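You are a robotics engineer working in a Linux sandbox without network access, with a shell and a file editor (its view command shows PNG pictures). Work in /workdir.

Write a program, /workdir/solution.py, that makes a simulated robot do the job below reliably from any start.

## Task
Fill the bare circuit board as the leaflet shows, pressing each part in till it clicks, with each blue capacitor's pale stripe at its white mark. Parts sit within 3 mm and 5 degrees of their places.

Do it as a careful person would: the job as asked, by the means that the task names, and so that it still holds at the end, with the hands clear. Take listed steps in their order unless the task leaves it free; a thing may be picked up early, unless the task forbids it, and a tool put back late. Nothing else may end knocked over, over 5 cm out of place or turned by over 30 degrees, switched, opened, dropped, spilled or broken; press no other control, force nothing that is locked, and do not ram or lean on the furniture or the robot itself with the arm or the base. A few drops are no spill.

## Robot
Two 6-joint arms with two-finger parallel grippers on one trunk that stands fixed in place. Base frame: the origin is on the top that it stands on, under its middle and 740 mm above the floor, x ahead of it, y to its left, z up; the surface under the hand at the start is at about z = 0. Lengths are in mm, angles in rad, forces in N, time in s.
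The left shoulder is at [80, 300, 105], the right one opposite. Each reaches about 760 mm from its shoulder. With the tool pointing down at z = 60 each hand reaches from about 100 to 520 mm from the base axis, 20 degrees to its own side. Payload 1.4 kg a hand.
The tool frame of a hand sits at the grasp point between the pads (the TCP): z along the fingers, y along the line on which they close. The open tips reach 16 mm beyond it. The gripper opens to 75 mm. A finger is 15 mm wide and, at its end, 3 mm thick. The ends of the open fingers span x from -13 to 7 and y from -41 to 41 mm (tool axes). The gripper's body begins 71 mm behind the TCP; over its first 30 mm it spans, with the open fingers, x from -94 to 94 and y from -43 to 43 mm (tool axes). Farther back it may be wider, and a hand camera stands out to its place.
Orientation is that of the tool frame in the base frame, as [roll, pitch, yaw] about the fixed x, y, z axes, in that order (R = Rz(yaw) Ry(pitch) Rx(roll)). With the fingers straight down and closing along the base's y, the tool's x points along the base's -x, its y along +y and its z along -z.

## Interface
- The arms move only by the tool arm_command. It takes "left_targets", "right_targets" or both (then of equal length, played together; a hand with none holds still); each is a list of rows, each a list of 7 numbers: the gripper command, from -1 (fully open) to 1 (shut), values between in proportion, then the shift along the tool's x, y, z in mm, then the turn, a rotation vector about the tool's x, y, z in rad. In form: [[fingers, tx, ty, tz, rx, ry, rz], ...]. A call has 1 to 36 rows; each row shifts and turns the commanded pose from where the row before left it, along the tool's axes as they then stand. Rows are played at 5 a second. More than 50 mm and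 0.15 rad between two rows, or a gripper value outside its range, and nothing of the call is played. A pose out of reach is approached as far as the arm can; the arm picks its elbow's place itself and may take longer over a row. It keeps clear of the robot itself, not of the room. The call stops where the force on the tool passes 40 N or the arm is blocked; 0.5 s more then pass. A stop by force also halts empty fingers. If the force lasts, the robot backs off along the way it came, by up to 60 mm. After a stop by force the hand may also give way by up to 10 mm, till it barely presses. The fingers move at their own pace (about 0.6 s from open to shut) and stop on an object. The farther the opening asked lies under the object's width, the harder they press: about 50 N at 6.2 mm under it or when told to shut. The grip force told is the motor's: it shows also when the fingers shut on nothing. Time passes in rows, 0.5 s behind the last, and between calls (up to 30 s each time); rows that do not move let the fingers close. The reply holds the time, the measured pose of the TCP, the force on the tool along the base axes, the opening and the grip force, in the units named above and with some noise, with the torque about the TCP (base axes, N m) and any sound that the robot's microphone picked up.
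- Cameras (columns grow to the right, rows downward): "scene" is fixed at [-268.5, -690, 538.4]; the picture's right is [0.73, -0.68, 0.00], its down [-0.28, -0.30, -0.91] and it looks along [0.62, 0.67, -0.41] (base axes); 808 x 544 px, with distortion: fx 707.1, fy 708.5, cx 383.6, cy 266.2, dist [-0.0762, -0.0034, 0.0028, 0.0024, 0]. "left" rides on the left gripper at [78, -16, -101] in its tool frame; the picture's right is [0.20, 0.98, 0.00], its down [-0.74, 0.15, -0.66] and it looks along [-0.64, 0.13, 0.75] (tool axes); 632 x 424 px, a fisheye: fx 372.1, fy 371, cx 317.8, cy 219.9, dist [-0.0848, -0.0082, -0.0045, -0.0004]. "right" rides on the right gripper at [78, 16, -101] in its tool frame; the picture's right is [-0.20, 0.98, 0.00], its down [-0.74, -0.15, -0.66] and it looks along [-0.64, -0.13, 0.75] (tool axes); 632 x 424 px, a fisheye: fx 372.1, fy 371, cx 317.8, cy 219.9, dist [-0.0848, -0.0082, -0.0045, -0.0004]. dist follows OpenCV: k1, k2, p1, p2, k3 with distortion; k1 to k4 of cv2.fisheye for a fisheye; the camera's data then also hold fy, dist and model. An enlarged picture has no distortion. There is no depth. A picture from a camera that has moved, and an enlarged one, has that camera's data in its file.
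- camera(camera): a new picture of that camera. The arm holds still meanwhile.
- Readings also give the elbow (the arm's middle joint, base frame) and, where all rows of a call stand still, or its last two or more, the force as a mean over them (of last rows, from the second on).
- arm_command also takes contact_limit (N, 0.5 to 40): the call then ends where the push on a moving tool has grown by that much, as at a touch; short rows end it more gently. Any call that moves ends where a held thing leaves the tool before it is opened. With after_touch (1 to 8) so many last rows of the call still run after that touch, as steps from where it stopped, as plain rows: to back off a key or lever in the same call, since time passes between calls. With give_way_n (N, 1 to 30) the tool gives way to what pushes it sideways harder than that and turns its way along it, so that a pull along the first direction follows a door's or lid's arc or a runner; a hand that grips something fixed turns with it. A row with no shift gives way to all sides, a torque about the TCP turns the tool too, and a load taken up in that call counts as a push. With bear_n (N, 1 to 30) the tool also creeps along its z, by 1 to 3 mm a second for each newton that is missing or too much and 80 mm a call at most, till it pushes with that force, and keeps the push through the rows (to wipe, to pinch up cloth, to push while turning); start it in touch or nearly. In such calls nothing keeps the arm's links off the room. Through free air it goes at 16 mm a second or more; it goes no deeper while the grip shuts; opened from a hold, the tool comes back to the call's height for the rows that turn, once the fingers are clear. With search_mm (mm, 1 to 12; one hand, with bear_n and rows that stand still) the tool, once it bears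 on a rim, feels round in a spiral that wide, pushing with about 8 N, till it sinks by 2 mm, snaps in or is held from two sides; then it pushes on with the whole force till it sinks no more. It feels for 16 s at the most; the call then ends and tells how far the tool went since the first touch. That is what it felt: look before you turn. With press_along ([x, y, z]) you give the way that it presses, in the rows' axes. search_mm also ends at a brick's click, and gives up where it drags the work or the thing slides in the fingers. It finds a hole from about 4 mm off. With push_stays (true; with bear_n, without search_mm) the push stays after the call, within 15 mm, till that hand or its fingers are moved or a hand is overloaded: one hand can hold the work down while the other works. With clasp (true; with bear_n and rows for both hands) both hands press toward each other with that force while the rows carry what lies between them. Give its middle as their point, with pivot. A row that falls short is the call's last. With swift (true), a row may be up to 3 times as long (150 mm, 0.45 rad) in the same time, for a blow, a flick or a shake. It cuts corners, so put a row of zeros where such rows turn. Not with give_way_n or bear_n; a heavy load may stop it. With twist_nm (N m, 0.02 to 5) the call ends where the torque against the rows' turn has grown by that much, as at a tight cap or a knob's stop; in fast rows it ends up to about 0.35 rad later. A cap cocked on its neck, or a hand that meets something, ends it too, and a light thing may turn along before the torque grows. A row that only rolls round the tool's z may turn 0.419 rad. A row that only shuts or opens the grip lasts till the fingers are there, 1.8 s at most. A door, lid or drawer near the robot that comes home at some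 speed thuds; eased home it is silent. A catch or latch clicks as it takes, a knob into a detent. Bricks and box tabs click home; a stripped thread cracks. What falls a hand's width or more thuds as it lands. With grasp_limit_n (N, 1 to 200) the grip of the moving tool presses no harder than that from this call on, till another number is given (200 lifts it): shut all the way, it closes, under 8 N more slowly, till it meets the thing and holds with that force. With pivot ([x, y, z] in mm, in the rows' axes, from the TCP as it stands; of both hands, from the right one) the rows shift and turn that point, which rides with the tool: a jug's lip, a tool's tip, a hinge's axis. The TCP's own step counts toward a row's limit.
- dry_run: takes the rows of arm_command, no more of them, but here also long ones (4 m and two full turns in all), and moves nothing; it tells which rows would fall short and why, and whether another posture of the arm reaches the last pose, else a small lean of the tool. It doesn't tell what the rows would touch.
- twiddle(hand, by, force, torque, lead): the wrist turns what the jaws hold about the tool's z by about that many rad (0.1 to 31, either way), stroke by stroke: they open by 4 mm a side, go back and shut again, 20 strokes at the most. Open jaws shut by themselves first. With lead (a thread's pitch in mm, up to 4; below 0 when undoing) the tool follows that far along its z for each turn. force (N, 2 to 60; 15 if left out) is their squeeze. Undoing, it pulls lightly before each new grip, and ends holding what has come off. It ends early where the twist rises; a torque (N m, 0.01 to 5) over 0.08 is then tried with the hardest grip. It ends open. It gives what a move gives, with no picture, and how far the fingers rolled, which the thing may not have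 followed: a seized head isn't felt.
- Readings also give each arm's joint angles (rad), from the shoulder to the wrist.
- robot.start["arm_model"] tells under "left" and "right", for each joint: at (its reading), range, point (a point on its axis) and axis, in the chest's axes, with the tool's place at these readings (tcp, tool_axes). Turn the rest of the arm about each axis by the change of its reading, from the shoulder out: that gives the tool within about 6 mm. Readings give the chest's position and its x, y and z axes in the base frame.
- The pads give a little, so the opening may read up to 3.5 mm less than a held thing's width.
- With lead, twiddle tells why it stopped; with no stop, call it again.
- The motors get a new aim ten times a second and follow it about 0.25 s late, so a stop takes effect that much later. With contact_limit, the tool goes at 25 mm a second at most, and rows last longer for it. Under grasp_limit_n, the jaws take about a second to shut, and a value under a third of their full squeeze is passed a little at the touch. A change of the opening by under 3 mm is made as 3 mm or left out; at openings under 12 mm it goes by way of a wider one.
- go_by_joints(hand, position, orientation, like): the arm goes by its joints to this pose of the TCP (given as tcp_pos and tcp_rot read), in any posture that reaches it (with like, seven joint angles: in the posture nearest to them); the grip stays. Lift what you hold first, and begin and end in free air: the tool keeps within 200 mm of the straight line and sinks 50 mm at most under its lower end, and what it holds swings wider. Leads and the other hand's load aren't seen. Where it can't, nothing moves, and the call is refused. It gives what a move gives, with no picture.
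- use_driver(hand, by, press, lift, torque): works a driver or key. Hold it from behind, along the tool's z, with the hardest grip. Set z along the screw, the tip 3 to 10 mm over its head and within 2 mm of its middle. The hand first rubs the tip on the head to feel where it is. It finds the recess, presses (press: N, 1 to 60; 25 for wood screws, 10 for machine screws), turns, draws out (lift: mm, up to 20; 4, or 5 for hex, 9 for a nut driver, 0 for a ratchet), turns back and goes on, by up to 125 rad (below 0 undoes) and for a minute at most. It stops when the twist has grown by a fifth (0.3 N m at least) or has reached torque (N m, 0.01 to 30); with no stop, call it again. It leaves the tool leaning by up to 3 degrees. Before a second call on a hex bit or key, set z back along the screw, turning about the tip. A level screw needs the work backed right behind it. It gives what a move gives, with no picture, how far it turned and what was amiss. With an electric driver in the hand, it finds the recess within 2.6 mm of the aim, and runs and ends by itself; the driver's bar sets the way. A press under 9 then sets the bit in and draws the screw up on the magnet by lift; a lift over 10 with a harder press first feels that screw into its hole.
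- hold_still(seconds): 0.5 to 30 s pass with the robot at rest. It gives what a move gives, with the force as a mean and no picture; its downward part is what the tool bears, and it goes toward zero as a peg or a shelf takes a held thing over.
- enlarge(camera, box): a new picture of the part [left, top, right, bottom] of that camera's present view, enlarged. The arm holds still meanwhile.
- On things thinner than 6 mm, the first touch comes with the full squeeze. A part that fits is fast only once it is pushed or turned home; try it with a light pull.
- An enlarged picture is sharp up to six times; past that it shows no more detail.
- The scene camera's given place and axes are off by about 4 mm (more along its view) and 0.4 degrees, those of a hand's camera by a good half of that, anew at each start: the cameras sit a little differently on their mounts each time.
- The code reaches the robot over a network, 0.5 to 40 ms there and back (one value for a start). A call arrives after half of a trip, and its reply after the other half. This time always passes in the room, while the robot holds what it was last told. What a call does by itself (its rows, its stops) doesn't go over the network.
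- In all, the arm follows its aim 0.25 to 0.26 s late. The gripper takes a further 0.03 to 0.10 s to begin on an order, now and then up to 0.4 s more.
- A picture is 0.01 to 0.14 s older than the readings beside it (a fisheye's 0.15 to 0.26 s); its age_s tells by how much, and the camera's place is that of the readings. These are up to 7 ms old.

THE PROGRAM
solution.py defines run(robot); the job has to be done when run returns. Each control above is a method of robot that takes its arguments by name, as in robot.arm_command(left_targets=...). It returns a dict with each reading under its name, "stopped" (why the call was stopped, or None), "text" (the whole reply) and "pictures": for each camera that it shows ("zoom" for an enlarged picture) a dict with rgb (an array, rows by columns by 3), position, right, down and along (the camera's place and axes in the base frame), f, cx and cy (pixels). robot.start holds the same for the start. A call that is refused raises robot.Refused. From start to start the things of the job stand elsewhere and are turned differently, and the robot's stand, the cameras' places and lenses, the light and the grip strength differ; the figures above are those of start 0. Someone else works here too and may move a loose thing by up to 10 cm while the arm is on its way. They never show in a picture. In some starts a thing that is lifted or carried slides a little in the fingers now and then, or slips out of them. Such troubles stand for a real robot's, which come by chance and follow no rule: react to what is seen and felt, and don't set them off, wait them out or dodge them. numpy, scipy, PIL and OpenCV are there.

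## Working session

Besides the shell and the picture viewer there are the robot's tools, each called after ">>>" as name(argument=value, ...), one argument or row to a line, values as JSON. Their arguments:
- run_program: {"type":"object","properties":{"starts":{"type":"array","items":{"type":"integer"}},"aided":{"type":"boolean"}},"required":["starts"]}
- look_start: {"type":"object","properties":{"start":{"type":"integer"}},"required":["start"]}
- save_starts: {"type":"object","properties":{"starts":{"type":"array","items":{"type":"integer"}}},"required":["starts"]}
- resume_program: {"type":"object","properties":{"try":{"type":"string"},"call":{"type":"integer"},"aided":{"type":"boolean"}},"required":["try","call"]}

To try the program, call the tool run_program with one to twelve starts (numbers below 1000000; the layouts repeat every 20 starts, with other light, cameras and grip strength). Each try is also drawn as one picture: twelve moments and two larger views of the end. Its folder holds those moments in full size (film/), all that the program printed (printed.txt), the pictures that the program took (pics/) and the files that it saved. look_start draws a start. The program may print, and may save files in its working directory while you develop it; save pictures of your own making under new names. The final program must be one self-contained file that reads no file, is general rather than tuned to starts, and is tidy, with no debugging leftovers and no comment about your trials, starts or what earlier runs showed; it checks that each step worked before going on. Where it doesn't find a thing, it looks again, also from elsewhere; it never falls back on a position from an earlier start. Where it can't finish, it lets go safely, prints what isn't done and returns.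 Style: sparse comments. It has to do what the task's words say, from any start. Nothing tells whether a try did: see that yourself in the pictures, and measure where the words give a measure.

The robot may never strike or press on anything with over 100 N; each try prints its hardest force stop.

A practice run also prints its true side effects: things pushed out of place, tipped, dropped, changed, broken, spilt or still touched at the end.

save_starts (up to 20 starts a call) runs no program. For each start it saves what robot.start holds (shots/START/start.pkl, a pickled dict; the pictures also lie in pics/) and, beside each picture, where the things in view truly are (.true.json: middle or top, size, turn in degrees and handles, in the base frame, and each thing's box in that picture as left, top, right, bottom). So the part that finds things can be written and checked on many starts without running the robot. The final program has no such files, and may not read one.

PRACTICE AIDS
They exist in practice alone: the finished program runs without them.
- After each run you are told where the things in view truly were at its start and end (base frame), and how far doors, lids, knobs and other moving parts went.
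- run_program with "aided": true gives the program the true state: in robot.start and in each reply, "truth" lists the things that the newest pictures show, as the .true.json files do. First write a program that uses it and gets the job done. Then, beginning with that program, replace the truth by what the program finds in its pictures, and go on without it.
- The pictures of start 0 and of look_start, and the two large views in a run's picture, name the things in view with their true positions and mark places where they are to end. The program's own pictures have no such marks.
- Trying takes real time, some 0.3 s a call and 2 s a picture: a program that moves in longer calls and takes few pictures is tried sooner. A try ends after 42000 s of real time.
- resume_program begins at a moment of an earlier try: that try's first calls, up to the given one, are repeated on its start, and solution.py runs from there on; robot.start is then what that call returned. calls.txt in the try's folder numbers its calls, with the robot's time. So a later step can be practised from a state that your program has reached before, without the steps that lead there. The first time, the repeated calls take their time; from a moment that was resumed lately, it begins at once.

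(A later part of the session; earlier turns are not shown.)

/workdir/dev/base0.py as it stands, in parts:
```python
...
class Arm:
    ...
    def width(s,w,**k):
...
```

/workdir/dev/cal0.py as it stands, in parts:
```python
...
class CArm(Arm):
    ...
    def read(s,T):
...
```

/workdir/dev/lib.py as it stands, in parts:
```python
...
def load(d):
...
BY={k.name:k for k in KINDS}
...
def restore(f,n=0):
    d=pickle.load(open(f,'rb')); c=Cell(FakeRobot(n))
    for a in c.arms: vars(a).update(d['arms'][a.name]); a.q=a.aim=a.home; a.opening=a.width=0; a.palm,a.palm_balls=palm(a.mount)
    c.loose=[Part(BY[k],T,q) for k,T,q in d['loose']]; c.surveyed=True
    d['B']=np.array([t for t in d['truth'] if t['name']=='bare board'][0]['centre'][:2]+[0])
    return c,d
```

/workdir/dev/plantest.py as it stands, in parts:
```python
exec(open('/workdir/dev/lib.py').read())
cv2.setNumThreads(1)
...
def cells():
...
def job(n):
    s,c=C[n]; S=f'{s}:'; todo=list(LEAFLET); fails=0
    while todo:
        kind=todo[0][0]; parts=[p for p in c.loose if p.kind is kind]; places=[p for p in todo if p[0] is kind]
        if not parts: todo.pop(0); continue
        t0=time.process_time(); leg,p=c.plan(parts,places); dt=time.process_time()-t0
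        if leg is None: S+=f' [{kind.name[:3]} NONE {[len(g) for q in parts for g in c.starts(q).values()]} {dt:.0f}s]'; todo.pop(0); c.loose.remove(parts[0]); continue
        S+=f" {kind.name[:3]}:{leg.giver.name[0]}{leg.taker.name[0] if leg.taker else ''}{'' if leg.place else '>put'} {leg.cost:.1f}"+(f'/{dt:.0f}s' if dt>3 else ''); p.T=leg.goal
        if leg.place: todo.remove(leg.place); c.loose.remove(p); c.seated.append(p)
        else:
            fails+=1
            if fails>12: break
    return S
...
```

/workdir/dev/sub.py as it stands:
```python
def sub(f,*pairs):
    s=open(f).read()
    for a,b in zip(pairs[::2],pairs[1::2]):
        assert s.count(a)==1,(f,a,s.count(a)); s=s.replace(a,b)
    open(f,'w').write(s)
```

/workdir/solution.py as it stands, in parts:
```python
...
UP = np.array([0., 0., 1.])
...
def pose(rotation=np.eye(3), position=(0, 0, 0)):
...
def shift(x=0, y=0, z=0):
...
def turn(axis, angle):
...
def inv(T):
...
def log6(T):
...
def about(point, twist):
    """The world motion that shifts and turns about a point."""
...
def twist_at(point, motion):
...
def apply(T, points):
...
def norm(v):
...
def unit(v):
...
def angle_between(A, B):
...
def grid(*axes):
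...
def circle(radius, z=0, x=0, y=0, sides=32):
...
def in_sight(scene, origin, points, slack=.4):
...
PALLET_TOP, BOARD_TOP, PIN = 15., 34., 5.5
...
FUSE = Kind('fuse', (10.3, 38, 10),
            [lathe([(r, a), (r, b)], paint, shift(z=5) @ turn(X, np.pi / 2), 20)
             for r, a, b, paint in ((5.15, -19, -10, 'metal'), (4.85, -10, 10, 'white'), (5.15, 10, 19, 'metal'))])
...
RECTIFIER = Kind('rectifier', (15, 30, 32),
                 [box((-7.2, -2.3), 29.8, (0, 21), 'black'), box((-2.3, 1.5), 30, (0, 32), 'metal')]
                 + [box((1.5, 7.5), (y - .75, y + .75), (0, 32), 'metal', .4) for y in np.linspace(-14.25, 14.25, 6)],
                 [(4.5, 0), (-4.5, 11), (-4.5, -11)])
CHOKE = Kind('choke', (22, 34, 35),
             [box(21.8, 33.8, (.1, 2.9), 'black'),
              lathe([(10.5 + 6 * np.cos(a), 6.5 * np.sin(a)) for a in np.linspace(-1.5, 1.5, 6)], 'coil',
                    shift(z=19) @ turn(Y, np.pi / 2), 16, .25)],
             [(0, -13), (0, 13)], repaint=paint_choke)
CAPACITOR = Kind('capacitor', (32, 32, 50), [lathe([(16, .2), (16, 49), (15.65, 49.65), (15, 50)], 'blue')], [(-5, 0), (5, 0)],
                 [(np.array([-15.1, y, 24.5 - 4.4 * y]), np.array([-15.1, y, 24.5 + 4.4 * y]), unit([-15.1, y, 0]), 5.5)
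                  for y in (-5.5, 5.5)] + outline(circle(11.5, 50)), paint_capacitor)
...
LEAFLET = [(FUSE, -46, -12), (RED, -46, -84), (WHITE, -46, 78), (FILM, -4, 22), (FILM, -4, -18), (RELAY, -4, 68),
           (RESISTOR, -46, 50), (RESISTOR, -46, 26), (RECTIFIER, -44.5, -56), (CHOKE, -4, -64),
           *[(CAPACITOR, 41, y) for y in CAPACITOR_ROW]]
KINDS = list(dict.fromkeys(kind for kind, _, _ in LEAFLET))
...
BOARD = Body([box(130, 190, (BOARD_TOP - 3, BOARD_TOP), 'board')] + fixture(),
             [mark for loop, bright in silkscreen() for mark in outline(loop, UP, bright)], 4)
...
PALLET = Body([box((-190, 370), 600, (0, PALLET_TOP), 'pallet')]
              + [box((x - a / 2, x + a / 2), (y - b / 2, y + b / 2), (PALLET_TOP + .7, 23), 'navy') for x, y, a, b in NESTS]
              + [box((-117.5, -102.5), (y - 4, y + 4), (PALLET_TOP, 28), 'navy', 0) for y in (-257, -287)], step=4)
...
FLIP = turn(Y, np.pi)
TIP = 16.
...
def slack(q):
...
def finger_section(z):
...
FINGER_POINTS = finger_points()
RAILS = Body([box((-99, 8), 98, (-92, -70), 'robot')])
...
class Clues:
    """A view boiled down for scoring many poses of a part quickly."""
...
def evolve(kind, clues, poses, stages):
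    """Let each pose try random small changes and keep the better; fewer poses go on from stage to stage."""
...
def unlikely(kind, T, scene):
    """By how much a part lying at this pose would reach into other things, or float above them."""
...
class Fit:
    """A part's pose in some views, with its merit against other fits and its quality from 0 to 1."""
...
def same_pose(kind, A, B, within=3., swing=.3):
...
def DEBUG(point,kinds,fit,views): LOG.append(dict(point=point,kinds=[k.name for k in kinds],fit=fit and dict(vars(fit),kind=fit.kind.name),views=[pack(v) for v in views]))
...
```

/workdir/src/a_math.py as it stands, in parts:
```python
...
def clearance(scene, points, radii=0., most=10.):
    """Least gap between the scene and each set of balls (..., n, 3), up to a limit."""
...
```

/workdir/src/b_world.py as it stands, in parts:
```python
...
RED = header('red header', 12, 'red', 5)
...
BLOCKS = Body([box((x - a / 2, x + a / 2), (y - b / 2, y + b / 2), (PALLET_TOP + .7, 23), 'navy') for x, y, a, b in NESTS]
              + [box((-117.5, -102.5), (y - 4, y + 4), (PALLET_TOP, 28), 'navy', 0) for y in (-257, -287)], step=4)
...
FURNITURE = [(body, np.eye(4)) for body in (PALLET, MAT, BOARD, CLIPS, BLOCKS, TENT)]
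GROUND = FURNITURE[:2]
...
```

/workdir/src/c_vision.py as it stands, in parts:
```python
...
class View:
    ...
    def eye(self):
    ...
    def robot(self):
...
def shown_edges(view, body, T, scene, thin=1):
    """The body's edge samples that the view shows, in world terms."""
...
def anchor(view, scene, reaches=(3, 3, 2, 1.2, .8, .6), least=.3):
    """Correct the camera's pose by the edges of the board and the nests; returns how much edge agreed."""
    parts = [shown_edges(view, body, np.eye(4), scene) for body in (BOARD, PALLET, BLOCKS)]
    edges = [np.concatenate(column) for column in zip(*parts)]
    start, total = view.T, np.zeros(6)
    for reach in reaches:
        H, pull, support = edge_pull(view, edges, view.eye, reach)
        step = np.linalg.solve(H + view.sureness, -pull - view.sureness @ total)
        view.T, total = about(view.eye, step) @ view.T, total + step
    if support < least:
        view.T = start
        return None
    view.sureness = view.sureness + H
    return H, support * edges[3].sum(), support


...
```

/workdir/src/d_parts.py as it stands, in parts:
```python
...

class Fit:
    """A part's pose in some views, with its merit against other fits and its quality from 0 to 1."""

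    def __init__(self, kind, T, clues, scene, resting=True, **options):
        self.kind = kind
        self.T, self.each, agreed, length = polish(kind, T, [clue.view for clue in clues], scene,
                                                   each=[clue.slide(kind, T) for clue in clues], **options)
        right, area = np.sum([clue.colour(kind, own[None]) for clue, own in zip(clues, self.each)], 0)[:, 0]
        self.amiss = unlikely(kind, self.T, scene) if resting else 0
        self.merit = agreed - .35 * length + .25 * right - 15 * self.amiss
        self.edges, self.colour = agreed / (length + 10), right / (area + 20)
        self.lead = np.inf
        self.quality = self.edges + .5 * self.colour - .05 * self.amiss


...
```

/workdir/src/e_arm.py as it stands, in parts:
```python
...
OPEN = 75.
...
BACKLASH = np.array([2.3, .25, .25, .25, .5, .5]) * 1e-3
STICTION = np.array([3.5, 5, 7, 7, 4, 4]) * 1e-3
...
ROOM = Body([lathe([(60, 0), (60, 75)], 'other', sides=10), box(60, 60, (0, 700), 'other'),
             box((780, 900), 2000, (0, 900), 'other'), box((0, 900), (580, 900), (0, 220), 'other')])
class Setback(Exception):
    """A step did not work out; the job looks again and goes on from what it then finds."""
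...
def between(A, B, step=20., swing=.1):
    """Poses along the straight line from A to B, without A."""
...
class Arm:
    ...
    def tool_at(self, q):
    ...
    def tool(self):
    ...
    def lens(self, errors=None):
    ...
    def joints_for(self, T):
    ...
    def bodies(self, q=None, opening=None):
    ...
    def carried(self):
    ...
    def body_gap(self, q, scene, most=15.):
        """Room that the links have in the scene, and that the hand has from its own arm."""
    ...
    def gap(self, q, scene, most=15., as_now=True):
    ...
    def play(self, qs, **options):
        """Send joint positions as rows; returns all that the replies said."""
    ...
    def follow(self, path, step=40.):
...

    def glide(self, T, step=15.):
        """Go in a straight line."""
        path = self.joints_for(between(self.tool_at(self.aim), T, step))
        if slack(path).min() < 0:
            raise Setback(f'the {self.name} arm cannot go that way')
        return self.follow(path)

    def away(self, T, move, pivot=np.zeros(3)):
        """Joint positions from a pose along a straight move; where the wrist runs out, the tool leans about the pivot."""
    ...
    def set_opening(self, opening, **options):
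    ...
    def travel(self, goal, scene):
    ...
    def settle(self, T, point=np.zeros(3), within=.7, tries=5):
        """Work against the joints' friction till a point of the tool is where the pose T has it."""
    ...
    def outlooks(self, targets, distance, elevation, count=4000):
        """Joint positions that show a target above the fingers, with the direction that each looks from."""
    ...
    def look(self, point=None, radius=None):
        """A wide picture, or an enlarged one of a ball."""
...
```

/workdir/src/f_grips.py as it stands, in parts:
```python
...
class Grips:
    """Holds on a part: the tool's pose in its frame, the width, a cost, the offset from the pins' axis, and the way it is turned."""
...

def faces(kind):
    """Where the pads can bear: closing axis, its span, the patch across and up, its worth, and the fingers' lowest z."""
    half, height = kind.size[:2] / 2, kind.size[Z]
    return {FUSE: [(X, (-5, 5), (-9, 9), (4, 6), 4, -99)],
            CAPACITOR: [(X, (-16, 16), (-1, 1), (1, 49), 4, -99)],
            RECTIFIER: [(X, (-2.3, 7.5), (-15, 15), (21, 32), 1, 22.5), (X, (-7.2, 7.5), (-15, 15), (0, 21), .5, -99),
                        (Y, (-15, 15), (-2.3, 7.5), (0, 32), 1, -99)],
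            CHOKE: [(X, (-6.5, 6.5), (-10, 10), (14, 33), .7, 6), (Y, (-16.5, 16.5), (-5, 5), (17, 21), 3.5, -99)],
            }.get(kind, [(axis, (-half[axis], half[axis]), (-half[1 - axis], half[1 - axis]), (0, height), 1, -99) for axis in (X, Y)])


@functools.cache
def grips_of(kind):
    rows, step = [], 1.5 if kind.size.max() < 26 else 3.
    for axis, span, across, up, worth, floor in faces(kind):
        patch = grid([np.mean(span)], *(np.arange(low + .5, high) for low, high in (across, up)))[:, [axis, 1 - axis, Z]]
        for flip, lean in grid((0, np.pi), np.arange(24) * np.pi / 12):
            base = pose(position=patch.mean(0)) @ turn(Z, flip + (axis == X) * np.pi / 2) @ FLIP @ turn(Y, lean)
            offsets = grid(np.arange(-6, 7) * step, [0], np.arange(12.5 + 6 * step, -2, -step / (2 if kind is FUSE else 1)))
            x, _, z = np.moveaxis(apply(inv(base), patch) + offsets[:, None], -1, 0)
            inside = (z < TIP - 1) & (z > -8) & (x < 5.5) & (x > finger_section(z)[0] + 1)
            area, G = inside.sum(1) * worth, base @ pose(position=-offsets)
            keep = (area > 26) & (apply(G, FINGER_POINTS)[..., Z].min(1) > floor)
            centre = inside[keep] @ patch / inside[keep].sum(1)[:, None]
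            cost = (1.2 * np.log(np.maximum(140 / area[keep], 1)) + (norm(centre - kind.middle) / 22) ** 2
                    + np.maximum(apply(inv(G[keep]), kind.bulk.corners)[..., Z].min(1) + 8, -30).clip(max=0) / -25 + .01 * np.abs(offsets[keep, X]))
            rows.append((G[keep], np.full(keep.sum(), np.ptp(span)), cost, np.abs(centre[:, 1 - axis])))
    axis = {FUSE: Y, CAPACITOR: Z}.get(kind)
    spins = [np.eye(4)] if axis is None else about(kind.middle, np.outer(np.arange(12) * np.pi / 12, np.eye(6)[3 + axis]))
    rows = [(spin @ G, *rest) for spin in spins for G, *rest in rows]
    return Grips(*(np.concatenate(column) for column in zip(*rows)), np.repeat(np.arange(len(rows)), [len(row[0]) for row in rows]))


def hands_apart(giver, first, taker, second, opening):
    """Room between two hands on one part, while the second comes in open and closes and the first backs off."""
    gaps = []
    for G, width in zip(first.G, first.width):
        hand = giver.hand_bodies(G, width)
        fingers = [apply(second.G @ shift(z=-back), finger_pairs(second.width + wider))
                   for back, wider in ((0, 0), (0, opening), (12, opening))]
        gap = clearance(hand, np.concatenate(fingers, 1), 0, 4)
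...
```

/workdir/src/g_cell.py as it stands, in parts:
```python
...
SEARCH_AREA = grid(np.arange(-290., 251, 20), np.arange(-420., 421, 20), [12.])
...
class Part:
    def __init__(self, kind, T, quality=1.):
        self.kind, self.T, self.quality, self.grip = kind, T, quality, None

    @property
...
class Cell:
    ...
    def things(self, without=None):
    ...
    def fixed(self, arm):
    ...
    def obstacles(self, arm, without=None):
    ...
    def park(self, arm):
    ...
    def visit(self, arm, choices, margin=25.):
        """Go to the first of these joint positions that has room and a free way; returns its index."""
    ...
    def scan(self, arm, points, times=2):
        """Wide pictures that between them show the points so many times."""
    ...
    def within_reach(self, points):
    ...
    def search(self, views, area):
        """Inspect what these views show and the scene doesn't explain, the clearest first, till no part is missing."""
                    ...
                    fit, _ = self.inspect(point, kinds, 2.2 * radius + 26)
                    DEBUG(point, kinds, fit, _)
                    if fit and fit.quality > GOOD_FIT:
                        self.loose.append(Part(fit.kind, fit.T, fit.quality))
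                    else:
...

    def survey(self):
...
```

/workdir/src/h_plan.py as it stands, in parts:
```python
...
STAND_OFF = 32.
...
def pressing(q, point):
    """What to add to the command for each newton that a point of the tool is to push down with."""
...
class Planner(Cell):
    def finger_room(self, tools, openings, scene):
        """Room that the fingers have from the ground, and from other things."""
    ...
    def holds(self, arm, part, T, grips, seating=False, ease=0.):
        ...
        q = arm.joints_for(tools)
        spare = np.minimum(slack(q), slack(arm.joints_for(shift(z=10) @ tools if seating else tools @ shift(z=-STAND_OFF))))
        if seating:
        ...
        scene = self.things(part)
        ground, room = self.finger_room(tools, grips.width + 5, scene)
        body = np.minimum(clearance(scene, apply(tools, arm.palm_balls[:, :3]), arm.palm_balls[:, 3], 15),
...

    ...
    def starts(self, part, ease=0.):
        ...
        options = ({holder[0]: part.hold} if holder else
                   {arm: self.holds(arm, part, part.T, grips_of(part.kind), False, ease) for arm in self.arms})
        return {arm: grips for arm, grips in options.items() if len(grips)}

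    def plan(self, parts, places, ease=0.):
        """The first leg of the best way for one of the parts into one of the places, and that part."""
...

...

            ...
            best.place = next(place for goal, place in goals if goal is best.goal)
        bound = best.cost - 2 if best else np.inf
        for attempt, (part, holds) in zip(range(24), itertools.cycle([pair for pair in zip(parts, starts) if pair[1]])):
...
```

```bash
cd /workdir
python - <<'EOF'
exec(open('dev/sub.py').read())
s=open('src/f_grips.py').read()
a=s.index('def faces(kind)'); b=s.index('def hands_apart')
s=s[:a]+'''def faces(kind):
    """Where the pads can bear: closing axis, its span, the patch along the other axes, its worth, and the fingers' lowest z."""
    half, height = kind.size[:2] / 2, kind.size[Z]
    return {FUSE: [(X, (-5, 5), (-9, 9), (4, 6), 4, -99)],
            CAPACITOR: [(X, (-16, 16), (-1, 1), (1, 49), 4, -99)],
            RECTIFIER: [(X, (-2.3, 7.5), (-15, 15), (21, 32), 1, 22.5), (X, (-7.2, 7.5), (-15, 15), (0, 21), .5, -99),
                        (Y, (-15, 15), (-2.3, 7.5), (0, 32), 1, -99)],
            CHOKE: [(X, (-6.5, 6.5), (-10, 10), (14, 33), .7, 6), (Y, (-16.5, 16.5), (-5, 5), (17, 21), 3.5, -99)],
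            }.get(kind, [(axis, (-half[axis], half[axis]), (-half[1 - axis], half[1 - axis]), (0, height), 1, -99) for axis in (X, Y)])


def end_faces(kind):
    """The same for taking a part by its ends, where its sides can't be got at."""
    return {FUSE: [(Y, (-19, 19), (-2, 2), (3, 7), 2, -99)],
            CHOKE: [(Z, (0, 35.5), (-4, 4), (-3, 3), .6, -99)],
            }.get(kind, [(Z, (-PIN, kind.size[Z]), (x - 1.5, x + 1.5), (y - 1.5, y + 1.5), 3.2, -99)
                         for x, y in kind.pins[:1 if kind is RECTIFIER else 3]])


def grips_on(kind, axis, span, across, up, worth, floor):
    patch = grid([np.mean(span)], *(np.arange(low + .5, high) for low, high in (across, up)))
    patch = patch[:, [(0, 1, 2), (1, 0, 2), (1, 2, 0)][axis]]
    closing = pose(position=patch.mean(0)) @ [turn(Z, np.pi / 2), np.eye(4), turn(X, np.pi / 2)][axis] @ FLIP
    step = 1.5 if kind.size.max() < 26 else 3.
    offsets = grid(np.arange(-6, 7) * step, [0], np.arange(12.5 + 6 * step, -2, -step / (2 if kind is FUSE else 1)))
    for flip, lean in grid((0, np.pi), np.arange(24) * np.pi / 12):
        base = closing @ turn(Z, flip) @ turn(Y, lean)
        x, _, z = np.moveaxis(apply(inv(base), patch) + offsets[:, None], -1, 0)
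        inside = (z < TIP - 1) & (z > -8) & (x < 5.5) & (x > finger_section(z)[0] + 1)
        area, G = inside.sum(1) * worth, base @ pose(position=-offsets)
        keep = (area > 26) & (apply(G, FINGER_POINTS)[..., Z].min(1) > floor)
        centre = inside[keep] @ patch / inside[keep].sum(1)[:, None]
        depth = -apply(inv(G[keep]), kind.bulk.corners)[..., Z].min(1)
        cost = (1.2 * np.log(np.maximum(140 / area[keep], 1)) + (norm(centre - kind.middle) / 22) ** 2
                + np.clip(depth - 8, 0, 30) / 25 + .01 * np.abs(offsets[keep, X]))
        yield G[keep], np.full(keep.sum(), np.ptp(span)), cost, np.abs(centre[:, int(axis == X)])


@functools.cache
def grips_of(kind, endwise=False):
    axis = {FUSE: Y, CAPACITOR: Z}.get(kind)
    spins = [np.eye(4)] if axis is None else about(kind.middle, np.outer(np.arange(12) * np.pi / 12, np.eye(6)[3 + axis]))
    rows = [(spin @ G, *rest) for face in faces(kind) for G, *rest in grips_on(kind, *face) for spin in spins]
    rows += [row for face in end_faces(kind) * endwise for row in grips_on(kind, *face)]
    return Grips(*(np.concatenate(column) for column in zip(*rows)), np.repeat(np.arange(len(rows)), [len(row[0]) for row in rows]))


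'''+s[b:]
open('src/f_grips.py','w').write(s)
sub('src/g_cell.py',"                    DEBUG(point, kinds, fit, _)\n","",
"self.kind, self.T, self.quality, self.grip = kind, T, quality, None","self.kind, self.T, self.quality = kind, T, quality\n        self.grip = self.hold = None")
sub('src/h_plan.py',"grips_of(part.kind), False, ease) for arm in self.arms})","grips_of(part.kind, ease > 0), False, ease) for arm in self.arms})",
"shift(z=10) @ tools if seating","shift(z=16) @ tools if seating",
"bound = best.cost - 2 if best else np.inf","bound = best.cost - 3 if best else np.inf")
sub('src/e_arm.py','''        """Go in a straight line."""
        path = self.joints_for(between(self.tool_at(self.aim), T, step))
        if slack(path).min() < 0:
            raise Setback(f'the {self.name} arm cannot go that way')
        return self.follow(path)
''','''        """Go in a straight line, with the command ahead of each joint by its friction."""
        path = self.joints_for(between(self.tool, T, step))
        if slack(path).min() < -.01:
            raise Setback(f'the {self.name} arm cannot go that way')
        return self.follow(path + .8 * STICTION * np.clip((path[-1] - self.q) / .003, -1, 1))
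''',"def glide(self, T, step=15.)","def glide(self, T, step=8.)")
sub('src/c_vision.py','''    parts = [shown_edges(view, body, np.eye(4), scene) for body in (BOARD, PALLET, BLOCKS)]
''','''    parts = [shown_edges(view, body, np.eye(4), scene) for body in (BOARD, PALLET, BLOCKS)]
''')
EOF
cat > src/i_hands.py <<'EOF'


# ---------------------------------------------------------------- handling a part

DETOUR = 2 * (STICTION + BACKLASH) + .005
PRESSES = (8, 15, 21, 27, 33)


def sureness(T, lengths, angle):
    """Information on a pose, from its spreads along the axes of T."""
    out = np.eye(6) / angle ** 2
    out[:3, :3] = T[:3, :3] / np.square(lengths) @ T[:3, :3].T
    return out


def feet(kind):
    """The points of a part that have to find their places on the board."""
    return np.array([(0, y, 5.) for y in (-15, 15)]) if kind is FUSE else np.c_[kind.pins, np.full(len(kind.pins), -PIN)]


def squared_up(kind, goal, T):
    """Of the poses that fill the same place as the goal, the nearest to T."""
    if kind is not FUSE:
        return goal
    roll = (inv(goal) @ T)[:3, :3]
    return goal @ about(kind.middle, [0, 0, 0, 0, np.arctan2(roll[X, Z] - roll[Z, X], roll[X, X] + roll[Z, Z]), 0])


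class Hands(Planner):
    def zoom(self, arm, part, T, margin=12.):
        return arm.look(apply(T, part.kind.middle), part.kind.body.radius + margin)

    def track(self, part, T, views, spread, least=.4):
        """The part's fit in these views, from where it should be; None if it isn't there."""
        kind, scene = part.kind, self.things(part)
        clues = [Clues(view, scene, apply(T, kind.middle)) for view in views]
        fit = Fit(kind, T, clues, scene, False, prior=(T, spread))
        if fit.edges < .6:
            starts = evolve(kind, clues, np.repeat(T[None], 16, 0), [(16, 0, 7, 8, 4, .15), (5, 1, 6, 10, 1, .08)])
            wider = [Fit(kind, start, clues, scene, False, prior=(T, spread / 9)) for start in starts[:2]]
            fit = max([fit, *wider], key=lambda other: other.merit + 8 * (other is fit))
        return fit if fit.quality > least else None

    def way_out(self, arm, T, length=STAND_OFF):
        """Joint positions along the roomiest of some straight ways from a tool pose into free air."""
        scene = self.obstacles(arm)
        paths = [arm.away(T, length * unit(up * UP - (1 - up) * T[:3, Z])) for up in (1, .5, 0)]
        paths = [np.array(path) for path in paths if len(path) > 1]
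        return max(paths, key=lambda path: (arm.gap(path[1:], scene, 5) + 3).sum(), default=np.zeros((0, 6)))

    def withdraw(self, arm):
        path = self.way_out(arm, arm.tool)
        if len(path):
            arm.follow(path[1:])

    def come_down(self, arm, T):
        path = self.way_out(arm, T)
        if not len(path):
            raise Setback(f'the {arm.name} arm has no way down')
        arm.travel(path[-1], self.obstacles(arm))
        arm.follow(path[-2::-1])

    def let_go(self, arm, wider=5.):
        arm.load = None
        arm.set_opening(max(arm.width + 1 + wider, 12))

    def lose(self, part, where):
        self.loose = [other for other in self.loose if other is not part]
        self.last_seen = apply(where, part.kind.middle)
        for arm in self.arms:
            arm.load = None if arm.load is part else arm.load
        raise Setback(f'the {part.kind.name} is not where it was')

    def close_on(self, arm, part, T, grip):
        """From the stand-off, bring the open fingers round the part at pose T and shut them."""
        goal = T @ grip.G
        clear = min(TIP + 3 - apply(inv(grip.G), part.kind.bulk.corners)[:, Z].min(), STAND_OFF)
        for back in (clear, 0):
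            arm.glide(goal @ shift(z=-back))
            miss = arm.settle(goal @ shift(z=-back), 10 * UP)
        if miss < 2.5:
            arm.set_opening(0)
        if miss >= 2.5 or abs(arm.width + 1 - grip.width) > 2.5:
            arm.set_opening(max(arm.width + 4, grip.width + 6))
            arm.glide(goal @ shift(z=-STAND_OFF))
            raise Setback(f'the {arm.name} hand did not get hold of the {part.kind.name}')

    def note_grip(self, arm, part, T):
        part.grip = inv(arm.tool) @ T
        part.hold.G = inv(part.grip)[None]

    def take_on(self, arm, part, grip):
        self.loose = [other for other in self.loose if other is not part]
        arm.load, arm.other.load, part.hold = part, None, grip[None]
        part.hold.cost = np.zeros(1)
        self.note_grip(arm, part, arm.tool @ inv(grip.G))

    def check_grip(self, arm):
        """See how the part sits in the fingers."""
        part = arm.load
        view = self.zoom(arm, part, arm.tool @ part.grip)
        T = arm.tool @ part.grip
        fit = self.track(part, T, [view], sureness(arm.tool, (1.2, .6, 1.2), .05), .3)
        if fit:
            self.note_grip(arm, part, fit.each[0])
        return fit

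    def pick(self, arm, part, grip):
        self.park(arm.other)
        T = part.T @ grip.G
        openings = grip.width + np.array([12., 8., 5.])
        roomy = np.min(self.finger_room(np.array([T] * 3), openings, self.things(part)) + np.array([[1], [0]]), 0) > 2
        arm.opening = min(openings[roomy.argmax() if roomy.any() else -1], OPEN)
        arm.travel(arm.joints_for(T @ shift(z=-STAND_OFF)), self.obstacles(arm))
        fit = self.track(part, part.T, [self.zoom(arm, part, part.T)], sureness(np.eye(4), (2.5, 2.5, 1), .06))
        if not fit or not same_pose(part.kind, fit.each[0], part.T, 9, .2):
            self.lose(part, part.T)
        self.close_on(arm, part, fit.each[0], grip)
        self.take_on(arm, part, grip)
        self.withdraw(arm)
        self.check_grip(arm)

    def hand_over(self, part, leg):
        giver, taker, grip = leg.giver, leg.taker, leg.second
        self.park(taker)
        giver.travel(giver.joints_for(leg.meeting @ inv(part.grip)), self.obstacles(giver))
        taker.opening, before = min(grip.width + 8, OPEN), part.grip
        taker.travel(taker.joints_for(giver.tool @ part.grip @ grip.G @ shift(z=-STAND_OFF)), self.obstacles(taker))
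        views = [self.zoom(arm, part, giver.tool @ part.grip, 16) for arm in (taker, giver)]
        views[0].sureness = np.linalg.inv(np.linalg.inv(views[0].sureness) + np.diag(np.repeat([1.5, .008], 3) ** 2))
        fit = self.track(part, giver.tool @ part.grip, views, sureness(giver.tool, (1.2, .6, 1.2), .05), .3)
        if not fit:
            raise Setback(f'the {part.kind.name} was not seen in the {giver.name} hand')
        self.note_grip(giver, part, fit.each[1])
        if not same_pose(part.kind, before, part.grip, 2, .12):
            raise Setback(f'the {part.kind.name} has shifted in the fingers')
        self.close_on(taker, part, fit.each[0], grip)
        self.let_go(giver, 8)
        self.take_on(taker, part, grip)
        giver.glide(giver.tool @ shift(z=-STAND_OFF - 6))
        self.check_grip(taker)
        self.park(giver)

    def put_down(self, arm, part, goal):
        self.park(arm.other)
        T = goal @ inv(part.grip)
        self.come_down(arm, shift(z=5) @ T)
        arm.settle(shift(z=5) @ T, within=1.5)
        arm.glide(shift(z=-1.5) @ T)
        part.T = arm.tool @ part.grip
        part.T[Z, 3] = goal[Z, 3]
        self.loose.append(part)
        self.let_go(arm, 8)
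        self.withdraw(arm)
        fit = self.track(part, part.T, [self.zoom(arm, part, part.T)], sureness(np.eye(4), (2.5, 2.5, .5), .08))
        if not fit or unlikely(part.kind, fit.T, self.things(part)) > 1:
            self.lose(part, part.T)
        part.T = fit.T

    def watch(self, arm, part, goal):
        """Bring the other arm's camera to where it sees the part over its place, from across the holder's view."""
        kind, watcher = part.kind, arm.other
        centre = apply(goal, kind.middle / 2) + 6 * UP
        qs, cameras = watcher.outlooks(centre, (130, 240), (16, 55), 12000)
        eyes, own = cameras[:, :3, 3], unit((arm.tool @ arm.lens())[:3, 3] - centre)
        cost = 2 * (unit(eyes - centre) @ own) ** 2 + norm(eyes - centre) / 200
        order = np.argsort(cost)[:600]
        order = order[watcher.gap(qs[order], self.obstacles(watcher), 18) >= 18][:70]
        scene = self.things() + arm.bodies()
        outline_ = apply(shift(z=PIN) @ goal, np.concatenate([kind.points[::len(kind.points) // 25], *[feet(kind)] * 3]))
        around = circle(kind.size[:2].max() / 2 + 8, BOARD_TOP + 1, *goal[:2, 3], 16)
        cost = [cost[i] - 3 * in_sight(scene, eyes[i], outline_).mean() - in_sight(scene, eyes[i], around).mean() for i in order]
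        return self.visit(watcher, qs[order[np.argsort(cost)]], 18) is not None

    def gauge(self, arm, part, goal, watched):
        """Where the held part is over the board, from pictures that are anchored on the board."""
        T, views = arm.tool @ part.grip, []
        for each in [arm, arm.other][:1 + watched]:
            views.append(each.look(apply(goal, part.kind.middle / 2) + 5 * UP, part.kind.body.radius + 24))
            if each is arm:
                T, unanchored = arm.tool @ part.grip, views[0].T
            anchor(views[-1], self.things() + arm.carried() + views[-1].robot[:0], (3, 3, 2, 1.2, .8, .6))
        correction = views[0].T @ inv(unanchored)
        fit = self.track(part, correction @ T, views, sureness(arm.tool, (1.2, .8, 1.2), .05), .3)
        if not fit:
            raise Setback(f'the {part.kind.name} was not seen over its place')
        self.note_grip(arm, part, inv(correction) @ fit.each[0])
        return fit.T

    def peck(self, arm, aim):
        """Rise, and come down on the aim with every joint turning the same way each time."""
        lift = arm.joints_for(shift(z=9) @ arm.tool_at(aim)) - aim
        if not np.isfinite(lift).all():
            raise Setback(f'the {arm.name} arm cannot go that way')
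        top = aim + np.where(lift < -.003, -1, 1) * np.maximum(np.abs(lift), DETOUR)
        rise = [arm.aim + share * lift for share in (.6, 1)] * int((arm.tool_at(arm.aim) - arm.tool_at(aim))[Z, 3] < 3)
        arm.play(rise + [top, top] + [aim + share * lift for share in (1, 1, .8, .6, .45, .3, .18, .08, 0, 0)])

    def press(self, arm, point):
        """Push straight down, harder and harder, till the part clicks; then take the load off."""
        start, trim, clicked = arm.q, np.zeros(6), False
        push = pressing(start, point)
        try:
            for force in PRESSES:
                aim = start + force * push + trim
                text = arm.play([*np.linspace(arm.aim, aim, 6)[1:], aim])
                clicked = 'snap' in text or 'click' in text
                if clicked:
                    break
                trim[3:] += .7 * (start - arm.q)[3:]
        finally:
            arm.play([*np.linspace(arm.aim, arm.q + 2 * push, 8)[1:], arm.q])
        return clicked

    def insert(self, arm, part, leg):
        kind, goal = part.kind, leg.goal
        self.park(arm.other)
        self.come_down(arm, shift(z=PIN + 9) @ goal @ inv(part.grip))
        watched = self.watch(arm, part, goal)
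        aim, before = arm.joints_for(shift(z=PIN + 4) @ goal @ inv(part.grip)), part.grip
        for attempt in range(8):
            self.peck(arm, aim)
            T = self.gauge(arm, part, goal, watched)
            if not same_pose(kind, before, part.grip, 3, .15):
                raise Setback(f'the {kind.name} has shifted in the fingers')
            goal = squared_up(kind, goal, T)
            miss = apply(T, feet(kind)) - apply(goal, feet(kind))
            self.report(attempt, miss, T, goal)
            if attempt and angle_between(T, goal) < .06 and norm(miss[:, :2]).max() < (1 if miss[:, Z].max() < PIN - .6 else .5):
                break
            height = miss[:, Z].mean()
            motion = shift(z=height - (height - PIN + 2.5) * (attempt == 0)) @ goal @ inv(T)
            aim = aim + arm.joints_for(motion @ arm.tool) - arm.q
        else:
            raise Setback(f'the {kind.name} did not find its holes')
        clicked = self.press(arm, apply(part.grip, feet(kind).mean(0)))
        T = self.gauge(arm, part, goal, watched)
        self.report(clicked, apply(T, feet(kind)) - apply(goal, feet(kind)), T, goal)
        if not clicked:
            raise Setback(f'the {kind.name} did not click')
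        part.T, part.place = goal, leg.place
        self.seated.append(part)
        self.let_go(arm)
        self.park(arm.other)
        self.withdraw(arm)
EOF
cat > src/j_job.py <<'EOF'


# ---------------------------------------------------------------- the job

class Job(Hands):
    def __init__(self, robot):
        super().__init__(robot)
        self.last_seen, self.skipped, self.setbacks = None, [], 0

    def begin(self):
        for arm in self.arms:
            arm.follow([arm.q - (0, .15, .05, 0, 0, 0)])
            arm.opening = 0
        for arm in self.arms:
            self.park(arm)
        self.survey()

    def open_places(self):
        return [place for place in LEAFLET if not any(part.place is place for part in self.seated)]

    def find(self, kind):
        """Look for a missing part, first near where one was last seen."""
        for radius in [130, 260] * (self.last_seen is not None) + [np.inf]:
            area = SEARCH_AREA[self.within_reach(SEARCH_AREA)]
            area, views = area[norm(area - (0 if self.last_seen is None else self.last_seen)) < radius], []
            for arm in self.arms:
                mine = area[area[:, Y] * arm.side > -30]
                if len(mine):
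                    self.park(arm.other)
                    arm.opening = 0
                    views += self.scan(arm, mine)
            self.search(views, area)
            if any(part.kind is kind for part in self.loose):
                return
        raise Setback(f'no {kind.name} was found')

    def step(self, places):
        """Do the next move towards filling one of these places, which are all for one kind of part."""
        kind = places[0][0]
        held = [arm.load for arm in self.arms if arm.load]
        parts = held or [part for part in self.loose if part.kind is kind]
        if not parts:
            return self.find(kind)
        for ease in (0, .7, 1.4)[bool(held):]:
            leg, part = self.plan(parts, places, ease)
            if leg:
                break
        else:
            raise Setback(f'there is no way to handle the {kind.name}')
        if not held:
            self.pick(leg.giver, part, leg.first)
        elif leg.taker:
            self.hand_over(part, leg)
        elif leg.place:
            self.insert(leg.giver, part, leg)
        else:
            self.put_down(leg.giver, part, leg.goal)

    def recover(self):
        for arm in self.arms:
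            if arm.load and arm.width < arm.load.hold.width[0] - 5:
                self.last_seen, arm.load = arm.tool[:3, 3] * (1, 1, 0), None
        for arm in sorted(self.arms, key=lambda arm: arm.load is not None):
            if arm.gap(arm.q[None], self.obstacles(arm))[0] < 10:
                self.withdraw(arm)

    def work(self):
        while places := [place for place in self.open_places() if place not in self.skipped]:
            places, done = [place for place in places if place[0] is places[0][0]], len(self.seated)
            try:
                self.step(places)
            except Setback as setback:
                print(setback)
                self.setbacks += 1
                self.recover()
            if len(self.seated) > done:
                self.setbacks = 0
            elif self.setbacks > 3:
                return
EOF
cat > dev/run.py <<'EOF'

import pickle,time,io,os,traceback
LOG=[]; CALLS=[0]; T00=[0]
def pack(v): return dict(new=1,jpg=cv2.imencode('.png',v.rgb)[1],T=v.T,focus=v.focus,middle=v.middle,bend=v.bend,sureness=v.sureness,name=v.name,gain=v.gain,riding=[T for b,T in v.riding],standing=[T for b,T in v.standing])
def shared():
    S={'ROOM':ROOM,'RAILS':RAILS}
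    for k in KINDS: S['k'+k.name]=k
    for i,p in enumerate(LEAFLET): S[f'p{i}']=p
    return S
def dump_job(job):
    S={id(v):k for k,v in shared().items()}; S[id(job.robot)]='robot'
    class P(pickle.Pickler):
        def persistent_id(s,o): return S.get(id(o)) or (('cls',o.__name__) if isinstance(o,type) and globals().get(o.__name__) is o and o.__name__!='Rotation' else None)
    f=io.BytesIO(); P(f).dump(job); return f.getvalue()
def load_job(data,robot):
    S=dict(shared(),robot=robot)
    class U(pickle.Unpickler):
        def persistent_load(s,k): return globals()[k[1]] if isinstance(k,tuple) else S[k]
    return U(io.BytesIO(data)).load()
class Counted:
    def __init__(s,r): s.r=r; s.start=r.start; s.Refused=r.Refused; s.t=0
    def __getattr__(s,n):
        def f(**k):
            CALLS[0]+=1; o=getattr(s.r,n)(**k); s.t=o.get('time_s',s.t)
            if n=='arm_command':
                h='left' if 'left_targets' in k else 'right'
                if 'heard' in o['text'] or o['stopped']: say('   !',h,o['stopped'],[l for l in o['text'].split('\n') if 'heard' in l])
            return o
        return f
def say(*a): OUT.write(' '.join(str(x) for x in (CALLS[0],)+a)+'\n'); OUT.flush()
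def wrap(cls,name,before=None,after=None):
    f=getattr(cls,name)
    def g(self,*a,**k):
        if before: before(self,*a,**k)
        o=f(self,*a,**k)
        if after: after(o,self,*a,**k)
        return o
    setattr(cls,name,g)
def instrument():
    def tracked(fit,job,part,T,views,spread,least=.4):
        LOG.append(dict(tag='track',call=CALLS[0],kind=part.kind.name,T=T,spread=spread,views=[pack(v) for v in views],fit=fit and dict(vars(fit),kind=None),scene=[(p.kind.name,p.T) for p in job.loose+job.seated if p is not part]))
        c=apply(T,part.kind.middle)
        if fit: say('   fit',f'#{len(LOG)-1} e{fit.edges:.2f} c{fit.colour:.2f}',*[twist_at(c,e@inv(T))*np.repeat([1,57.3],3) for e in fit.each])
        else: say('   fit',f'#{len(LOG)-1} NONE')
    wrap(Hands,'track',after=tracked)
    def inspected(o,job,point,kinds,radius,without=None):
        fit,views=o; LOG.append(dict(tag='inspect',call=CALLS[0],point=point,kinds=[k.name for k in kinds],fit=fit and dict(vars(fit),kind=fit.kind.name),views=[pack(v) for v in views],scene=[(p.kind.name,p.T) for p in job.loose+job.seated]))
        say(' inspect',f'#{len(LOG)-1}',point,fit and f'{fit.kind.name} q{fit.quality:.2f} lead{fit.lead:.0f} n{len(views)}')
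    wrap(Cell,'inspect',after=inspected)
    Hands.report=lambda job,a,miss,T,goal: say('  peck',a,miss.tolist().__repr__() if 0 else ' '.join(str(m) for m in miss),log6(T@inv(goal))[3:]*57.3)
    def planned(o,job,parts,places,ease=0):
        leg,p=o; say('plan',parts[0].kind.name,ease,leg and f"{leg.giver.name[0]}{leg.taker.name[0] if leg.taker else ''}{'' if leg.place else '>put'} {leg.cost:.1f}",f'{time.process_time()-T00[0]:.0f}s')
    wrap(Planner,'plan',lambda *a,**k:T00.__setitem__(0,time.process_time()),planned)
    for n in('pick','hand_over','put_down','insert','find','recover'): wrap(Job,n,lambda job,*a,n=n:say(' '+n,f't={job.robot.t:.0f}'))
    N=[0]
    wrap(Arm,'settle',lambda arm,T,point=np.zeros(3),**k:N.__setitem__(0,(CALLS[0],norm(apply(arm.tool,point)-apply(T,point)))),lambda o,arm,*a,**k:say('   settle',f'{N[0][1]:.1f}->{o:.1f} in {CALLS[0]-N[0][0]}'))
    wrap(Arm,'set_opening',None,lambda o,arm,w,**k:say('   width',arm.name,f'{w:.1f} {arm.width:.1f}'))
    wrap(Job,'step',lambda job,places:CK.__setitem__(CALLS[0],dump_job(job)))
    init=Setback.__init__
    def told(s,*a): say('SETBACK',*a); Exception.__init__(s,*a)
    Setback.__init__=told
CK={}
def run(robot):
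    global OUT
    np.set_printoptions(precision=1,suppress=True,linewidth=200); cv2.setNumThreads(1)
    OUT=open('trace.txt','w'); instrument(); robot=Counted(robot); job=None
    try:
        if RESUME:
            CALLS[0]=RESUME[1]; job=load_job(pickle.load(open(f'/workdir/runs/{RESUME[0]}/ck.pkl','rb'))[RESUME[1]],robot); job.setbacks=0
        else:
            job=Job(robot); job.begin()
        if LIMIT:
            step=Job.step; n0=len(job.seated)
            def limited(self,places):
                if len(self.seated)>=n0+LIMIT: raise KeyboardInterrupt
                step(self,places)
            Job.step=limited
        job.work(); job.finish() if hasattr(job,'finish') else 0
    except KeyboardInterrupt: pass
    except Exception: say(traceback.format_exc()); print(traceback.format_exc()[-600:])
    finally:
        if job: CK[CALLS[0]]=dump_job(job)
        pickle.dump(CK,open('ck.pkl','wb')); pickle.dump(LOG,open('log.pkl','wb'))
    print(len(job.seated),'seated',CALLS[0],'calls',round(time.process_time()),'s cpu')
EOF
cat > dev/mk.sh <<'EOF'
#!/bin/bash
# mk.sh LIMIT [try call]
cd /workdir
if [ -n "$2" ]; then R="('$2',$3)"; else R=None; fi
printf "\nLIMIT=$1; RESUME=$R\n" > dev/_cfg.py
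./build.sh dev/run.py dev/_cfg.py $EXTRA
EOF
chmod +x dev/mk.sh; cat build.sh; dev/mk.sh 3; python -c "
exec(open('solution.py').read())
print({k.name[:3]:(len(grips_of(k)),len(grips_of(k,True))) for k in KINDS})"; python - <<'EOF'
import re
s=open('/workdir/dev/plantest.py').read()
s=s.replace("t0=time.process_time(); leg,p=c.plan(parts,places); dt","t0=time.process_time(); leg,p=c.plan(parts,places)\n        if not leg: leg,p=c.plan(parts,places,.7); S+=' E'\n        dt")
open('/workdir/dev/plantest.py','w').write(s)
EOF
python dev/plantest.py 1 2 6 0
```

```text
#!/bin/sh
# ./build.sh [dev files...] -> solution.py
cd /workdir && cat src/*.py "$@" > solution.py
{'fus': (54864, 57378), 'red': (13080, 21560), 'whi': (14045, 22525), 'fil': (6662, 9414), 'rel': (8343, 12471), 'res': (16383, 24863), 'rec': (7560, 8936), 'cho': (3298, 4206), 'cap': (44400, 47152)}
{'fus': 54864, 'red': 13080, 'whi': 14045, 'fil': 6662, 'rel': 8343, 'res': 16383, 'rec': 7560, 'cho': 3298, 'cap': 44400} 1.0727059841156006
2: fus:r 1.4 E [red NONE [] 1s] whi:lr 5.8 fil:lr 1.4 fil:rl 7.5 rel:r 0.3 res:l>put 2.1/21s res:rl 5.1/5s E res:lr>put 3.6/8s res:rl 4.3/4s rec:rl 7.0 cho:lr 1.5 cap:lr 2.3/8s cap:lr 2.4/5s cap:rl 2.9 cap:rl 4.9
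5: E fus:r 2.7 red:lr 6.2/4s whi:lr 3.6 fil:lr 1.4 fil:rl 4.5 rel:l 1.5 res:rl 4.1/9s res:lr 2.6 rec:lr 1.7 cho:rl 5.0 cap:lr 1.6/5s cap:lr 2.0/4s cap:rl 2.9 cap:rl 5.2
72: fus:r 1.3 E [red NONE [] 1s] whi:rl 3.9/3s fil:rl 2.4 fil:lr 5.1 rel:l 0.6 res:r>put 0.4/11s res:lr 4.4/6s res:l>put 1.1/3s res:lr 3.0 rec:rl 4.3 cho:lr 1.6 cap:rl 1.7/4s cap:lr 2.2 cap:rl 3.1/6s cap:lr 4.7
0: fus:r 1.4 red:lr 5.2/4s whi:lr 3.6 fil:rl 2.3 fil:lr 2.6 rel:lr 1.0 res:rl 4.4/10s res:lr 5.2/5s rec:lr 4.0 cho:lr 1.8 cap:lr 1.4/10s cap:lr 1.8/7s cap:rl 2.5/5s cap:rl 5.7
```

```bash
cd /workdir && cat > dev/t.py <<'EOF'
exec(open('/workdir/dev/plantest.py').read().split("if __name__")[0])
C=dict(cells())
def why(c,p):
    g=grips_of(p.kind,True)[len(grips_of(p.kind)):]
    print(p.kind.name,p.middle,{a.name:len(v) for a,v in c.starts(p,.7).items()})
    for a in c.arms:
        tools=p.T@g.G; lean=np.arccos(np.clip(-tools[:,2,2],-1,1)); k=lean<1.1
        q=a.joints_for(tools); s1=slack(q); s2=slack(a.joints_for(tools@shift(z=-STAND_OFF)))
        k2=k&(s1>.06); k3=k2&(s2>.06)
        print('  ',a.name,k.sum(),k2.sum(),k3.sum(),end=' ')
        if k3.any():
            gr,room=c.finger_room(tools[k3],g.width[k3]+5,c.things(p))
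            body=np.minimum(clearance(c.things(p),apply(tools[k3],a.palm_balls[:,:3]),a.palm_balls[:,3],15),a.body_gap(q[k3],c.things(p)+c.fixed(a)))
            print((gr>.9).sum(),(room>1).sum(),(body>6).sum(),((gr>.9)&(room>1)).sum(),'best ground',gr[(room>1)&(body>6)].max(initial=-9),'best room',room[(gr>.9)&(body>6)].max(initial=-9),end='')
        print()
for s in (2,'72'):
    c=C[s]; why(c,[p for p in c.loose if p.kind is RED][0])
EOF
python dev/t.py
```

```text
red header [ 174.42 -272.8    18.2 ] {}
   left 3184 0 0 
   right 3184 708 708 0 708 353 0 best ground -1.2655554 best room -9.0
red header [-200.56 -241.97    6.72] {}
   left 3184 171 0 
   right 3184 1433 1221 10 1044 76 10 best ground -3.538373 best room -9.0
```

```bash
cd /workdir && python - <<'EOF'
exec(open('dev/sub.py').read())
sub('src/d_parts.py','''class Fit:
''','''def resting(kind, T, scene):
    """The pose moved up out of the ground, or down onto what is under it, by a little."""
    poses = shift(z=np.arange(0, 3.1, .25)) @ T
    sunk = clearance(GROUND, apply(poses, kind.points), 0, 1) < -.2
    return poses[sunk.argmin()] if sunk[0] else shift(z=-np.clip(clearance(scene, apply(T, kind.points), 0, 3) - .2, 0, 3)) @ T


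class Fit:
''',"def __init__(self, kind, T, clues, scene, resting=True, **options):","def __init__(self, kind, T, clues, scene, lying=True, **options):",
"unlikely(kind, self.T, scene) if resting else 0","unlikely(kind, self.T, scene) if lying else 0")
sub('src/g_cell.py',"self.loose.append(Part(fit.kind, fit.T, fit.quality))","self.loose.append(Part(fit.kind, resting(fit.kind, fit.T, self.things())))",
"def __init__(self, kind, T, quality=1.):\n        self.kind, self.T, self.quality = kind, T, quality\n        self.grip = self.hold = None",
"def __init__(self, kind, T):\n        self.kind, self.T = kind, T\n        self.grip = self.hold = self.place = None")
sub('src/h_plan.py',"self.finger_room(tools, grips.width + 5, scene)","self.finger_room(tools, grips.width + 5 - 2 * ease, scene)")
sub('src/i_hands.py','''        T = part.T @ grip.G
        openings = grip.width + np.array([12., 8., 5.])
        roomy = np.min(self.finger_room(np.array([T] * 3), openings, self.things(part)) + np.array([[1], [0]]), 0) > 2
        arm.opening = min(openings[roomy.argmax() if roomy.any() else -1], OPEN)
        arm.travel(arm.joints_for(T @ shift(z=-STAND_OFF)), self.obstacles(arm))
''','''        arm.opening, aside = self.spread_fingers(part, grip)
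        arm.travel(arm.joints_for(part.T @ grip.G @ shift(y=aside, z=-STAND_OFF)), self.obstacles(arm))
''',"self.close_on(arm, part, fit.each[0], grip)\n        self.take_on(arm","self.close_on(arm, part, fit.each[0], grip, aside)\n        self.take_on(arm",
'''    def close_on(self, arm, part, T, grip):''','''    def spread_fingers(self, part, grip):
        """The opening, and the shift along it, that leave each finger the most room between the part and other things."""
        gaps, tool, best = np.arange(.5, 6.1, .5), part.T @ grip.G, []
        for side in (1, -1):
            points = apply(tool, (FINGER_POINTS + np.multiply.outer(grip.width / 2 + gaps, [[0, 1, 0]])) * (1, side, 1))
            room = clearance(self.things(part), points + UP * (points[..., Z:] < tool[Z, 3] + 5) * 2, 0, 7)
            best.append(gaps[np.argmax(np.minimum(gaps, room + 2 * (room > room.max() - .3) * (room > 2)) + .01 * gaps)])
        return min(grip.width + sum(best), OPEN), (best[0] - best[1]) / 2

    def close_on(self, arm, part, T, grip, aside=0.):''',"goal = T @ grip.G\n","goal = T @ grip.G @ shift(y=aside)\n",
"part.T = fit.T\n","part.T = resting(part.kind, fit.T, self.things(part))\n")
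sub('dev/lib.py',"Part(BY[k],T,q) for k,T,q in d['loose']]","Part(BY[k],resting(BY[k],T,FURNITURE)) for k,T,q in d['loose']]")
EOF
python dev/plantest.py 1 6; dev/mk.sh 3
```

```text
{'fus': 54864, 'red': 13080, 'whi': 14045, 'fil': 6662, 'rel': 8343, 'res': 16383, 'rec': 7560, 'cho': 3298, 'cap': 44400} 1.1075809001922607
2: fus:r 1.4 E red:r>put 3.2/24s red:lr 6.4 whi:lr 5.7 fil:lr 1.4 fil:rl 7.6 rel:r 0.3 res:l>put 2.1/21s res:lr 5.1/5s E res:lr>put 3.6/5s res:lr 2.4 rec:rl 6.9 cho:lr 1.5 cap:lr 2.4/7s cap:lr 2.4/6s cap:rl 2.9 cap:rl 4.9
72: fus:r 1.3 E [red NONE [] 5s] whi:rl 3.9 fil:rl 2.4 fil:lr 5.1 rel:l 0.6 res:l>put 1.1/14s res:lr 4.3/8s res:rl 5.2 rec:rl 4.2 cho:lr 1.6 cap:rl 1.8/3s cap:lr 2.1 cap:rl 3.0/6s cap:lr 4.9
```

```bash
cd /workdir && python - <<'EOF'
exec(open('dev/sub.py').read())
sub('src/i_hands.py','''            room = clearance(self.things(part), points + UP * (points[..., Z:] < tool[Z, 3] + 5) * 2, 0, 7)
            best.append(gaps[np.argmax(np.minimum(gaps, room + 2 * (room > room.max() - .3) * (room > 2)) + .01 * gaps)])
''','''            room = clearance(self.things(part), points + 2 * UP, 0, 2.5)
            best.append(gaps[np.argmax(np.minimum(gaps, room) + .05 * gaps)])
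''')
EOF
dev/mk.sh 3; python -m pyflakes solution.py 2>/dev/null | head
```

```text
(no output)
```

>>> run_program(
  starts=[0],
  aided=true,
)

```text
start 0: the program ran to its end; ended at 556 s after 234 calls; force stops 0; side effects: cb fuse is still touched; picture: runs/021_start0/film.png
truly, at the start (base frame, mm): cartridge fuse middle [470.0, -222.0, 20.0], turned 106.0 degrees; white header middle [179.0, 164.0, 20.0], turned -83.0 degrees; red header middle [153.0, -103.0, 9.0], turned -90.0 degrees; film capacitor middle [316.0, 172.0, 21.0], turned 111.0 degrees; film capacitor middle [314.0, -300.0, 21.0], turned -101.0 degrees; power relay middle [214.0, 109.0, 29.0], turned 132.0 degrees; cement resistor middle [211.0, -85.0, 20.0], turned 135.0 degrees; cement resistor middle [140.0, 126.0, 5.0], turned 166.0 degrees; finned rectifier middle [263.0, 37.0, 23.0], turned -13.0 degrees; ring choke middle [462.0, -33.0, 25.0], turned -112.0 degrees; electrolytic capacitor middle [408.0, 144.0, 31.0], turned 47.0 degrees; electrolytic capacitor middle [474.0, 65.0, 31.0], turned 9.0 degrees; electrolytic capacitor middle [472.0, -164.0, 31.0], turned -116.0 degrees; electrolytic capacitor middle [465.0, -339.0, 31.0], turned -137.0 degrees; bare board middle [353.0, -70.0, 38.0], turned -90.0 degrees; board kit pallet middle [443.0, -70.0, 20.0], turned -90.0 degrees
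truly, at the end (base frame, mm): cartridge fuse middle [306.0, -81.0, 82.0], turned -90.0 degrees; white header middle [179.0, 164.0, 20.0], turned -83.0 degrees; red header middle [153.0, -103.0, 9.0], turned -90.0 degrees; film capacitor middle [316.0, 172.0, 21.0], turned 111.0 degrees; film capacitor middle [314.0, -300.0, 21.0], turned -101.0 degrees; power relay middle [214.0, 109.0, 29.0], turned 132.0 degrees; cement resistor middle [211.0, -85.0, 20.0], turned 135.0 degrees; cement resistor middle [140.0, 126.0, 5.0], turned 166.0 degrees; finned rectifier middle [263.0, 37.0, 23.0], turned -13.0 degrees; ring choke middle [462.0, -33.0, 25.0], turned -112.0 degrees; electrolytic capacitor middle [408.0, 144.0, 31.0], turned 47.0 degrees; electrolytic capacitor middle [474.0, 65.0, 31.0], turned 9.0 degrees; electrolytic capacitor middle [472.0, -164.0, 31.0], turned -116.0 degrees; electrolytic capacitor middle [465.0, -339.0, 31.0], turned -137.0 degrees; bare board middle [353.0, -70.0, 38.0], turned -90.0 degrees; board kit pallet middle [443.0, -70.0, 20.0], turned -90.0 degrees
the fuse was not seen over its place
the fuse was not seen over its place
the fuse was not seen over its place
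the left arm has no free way
0 seated 234 calls 77 s cpu
```

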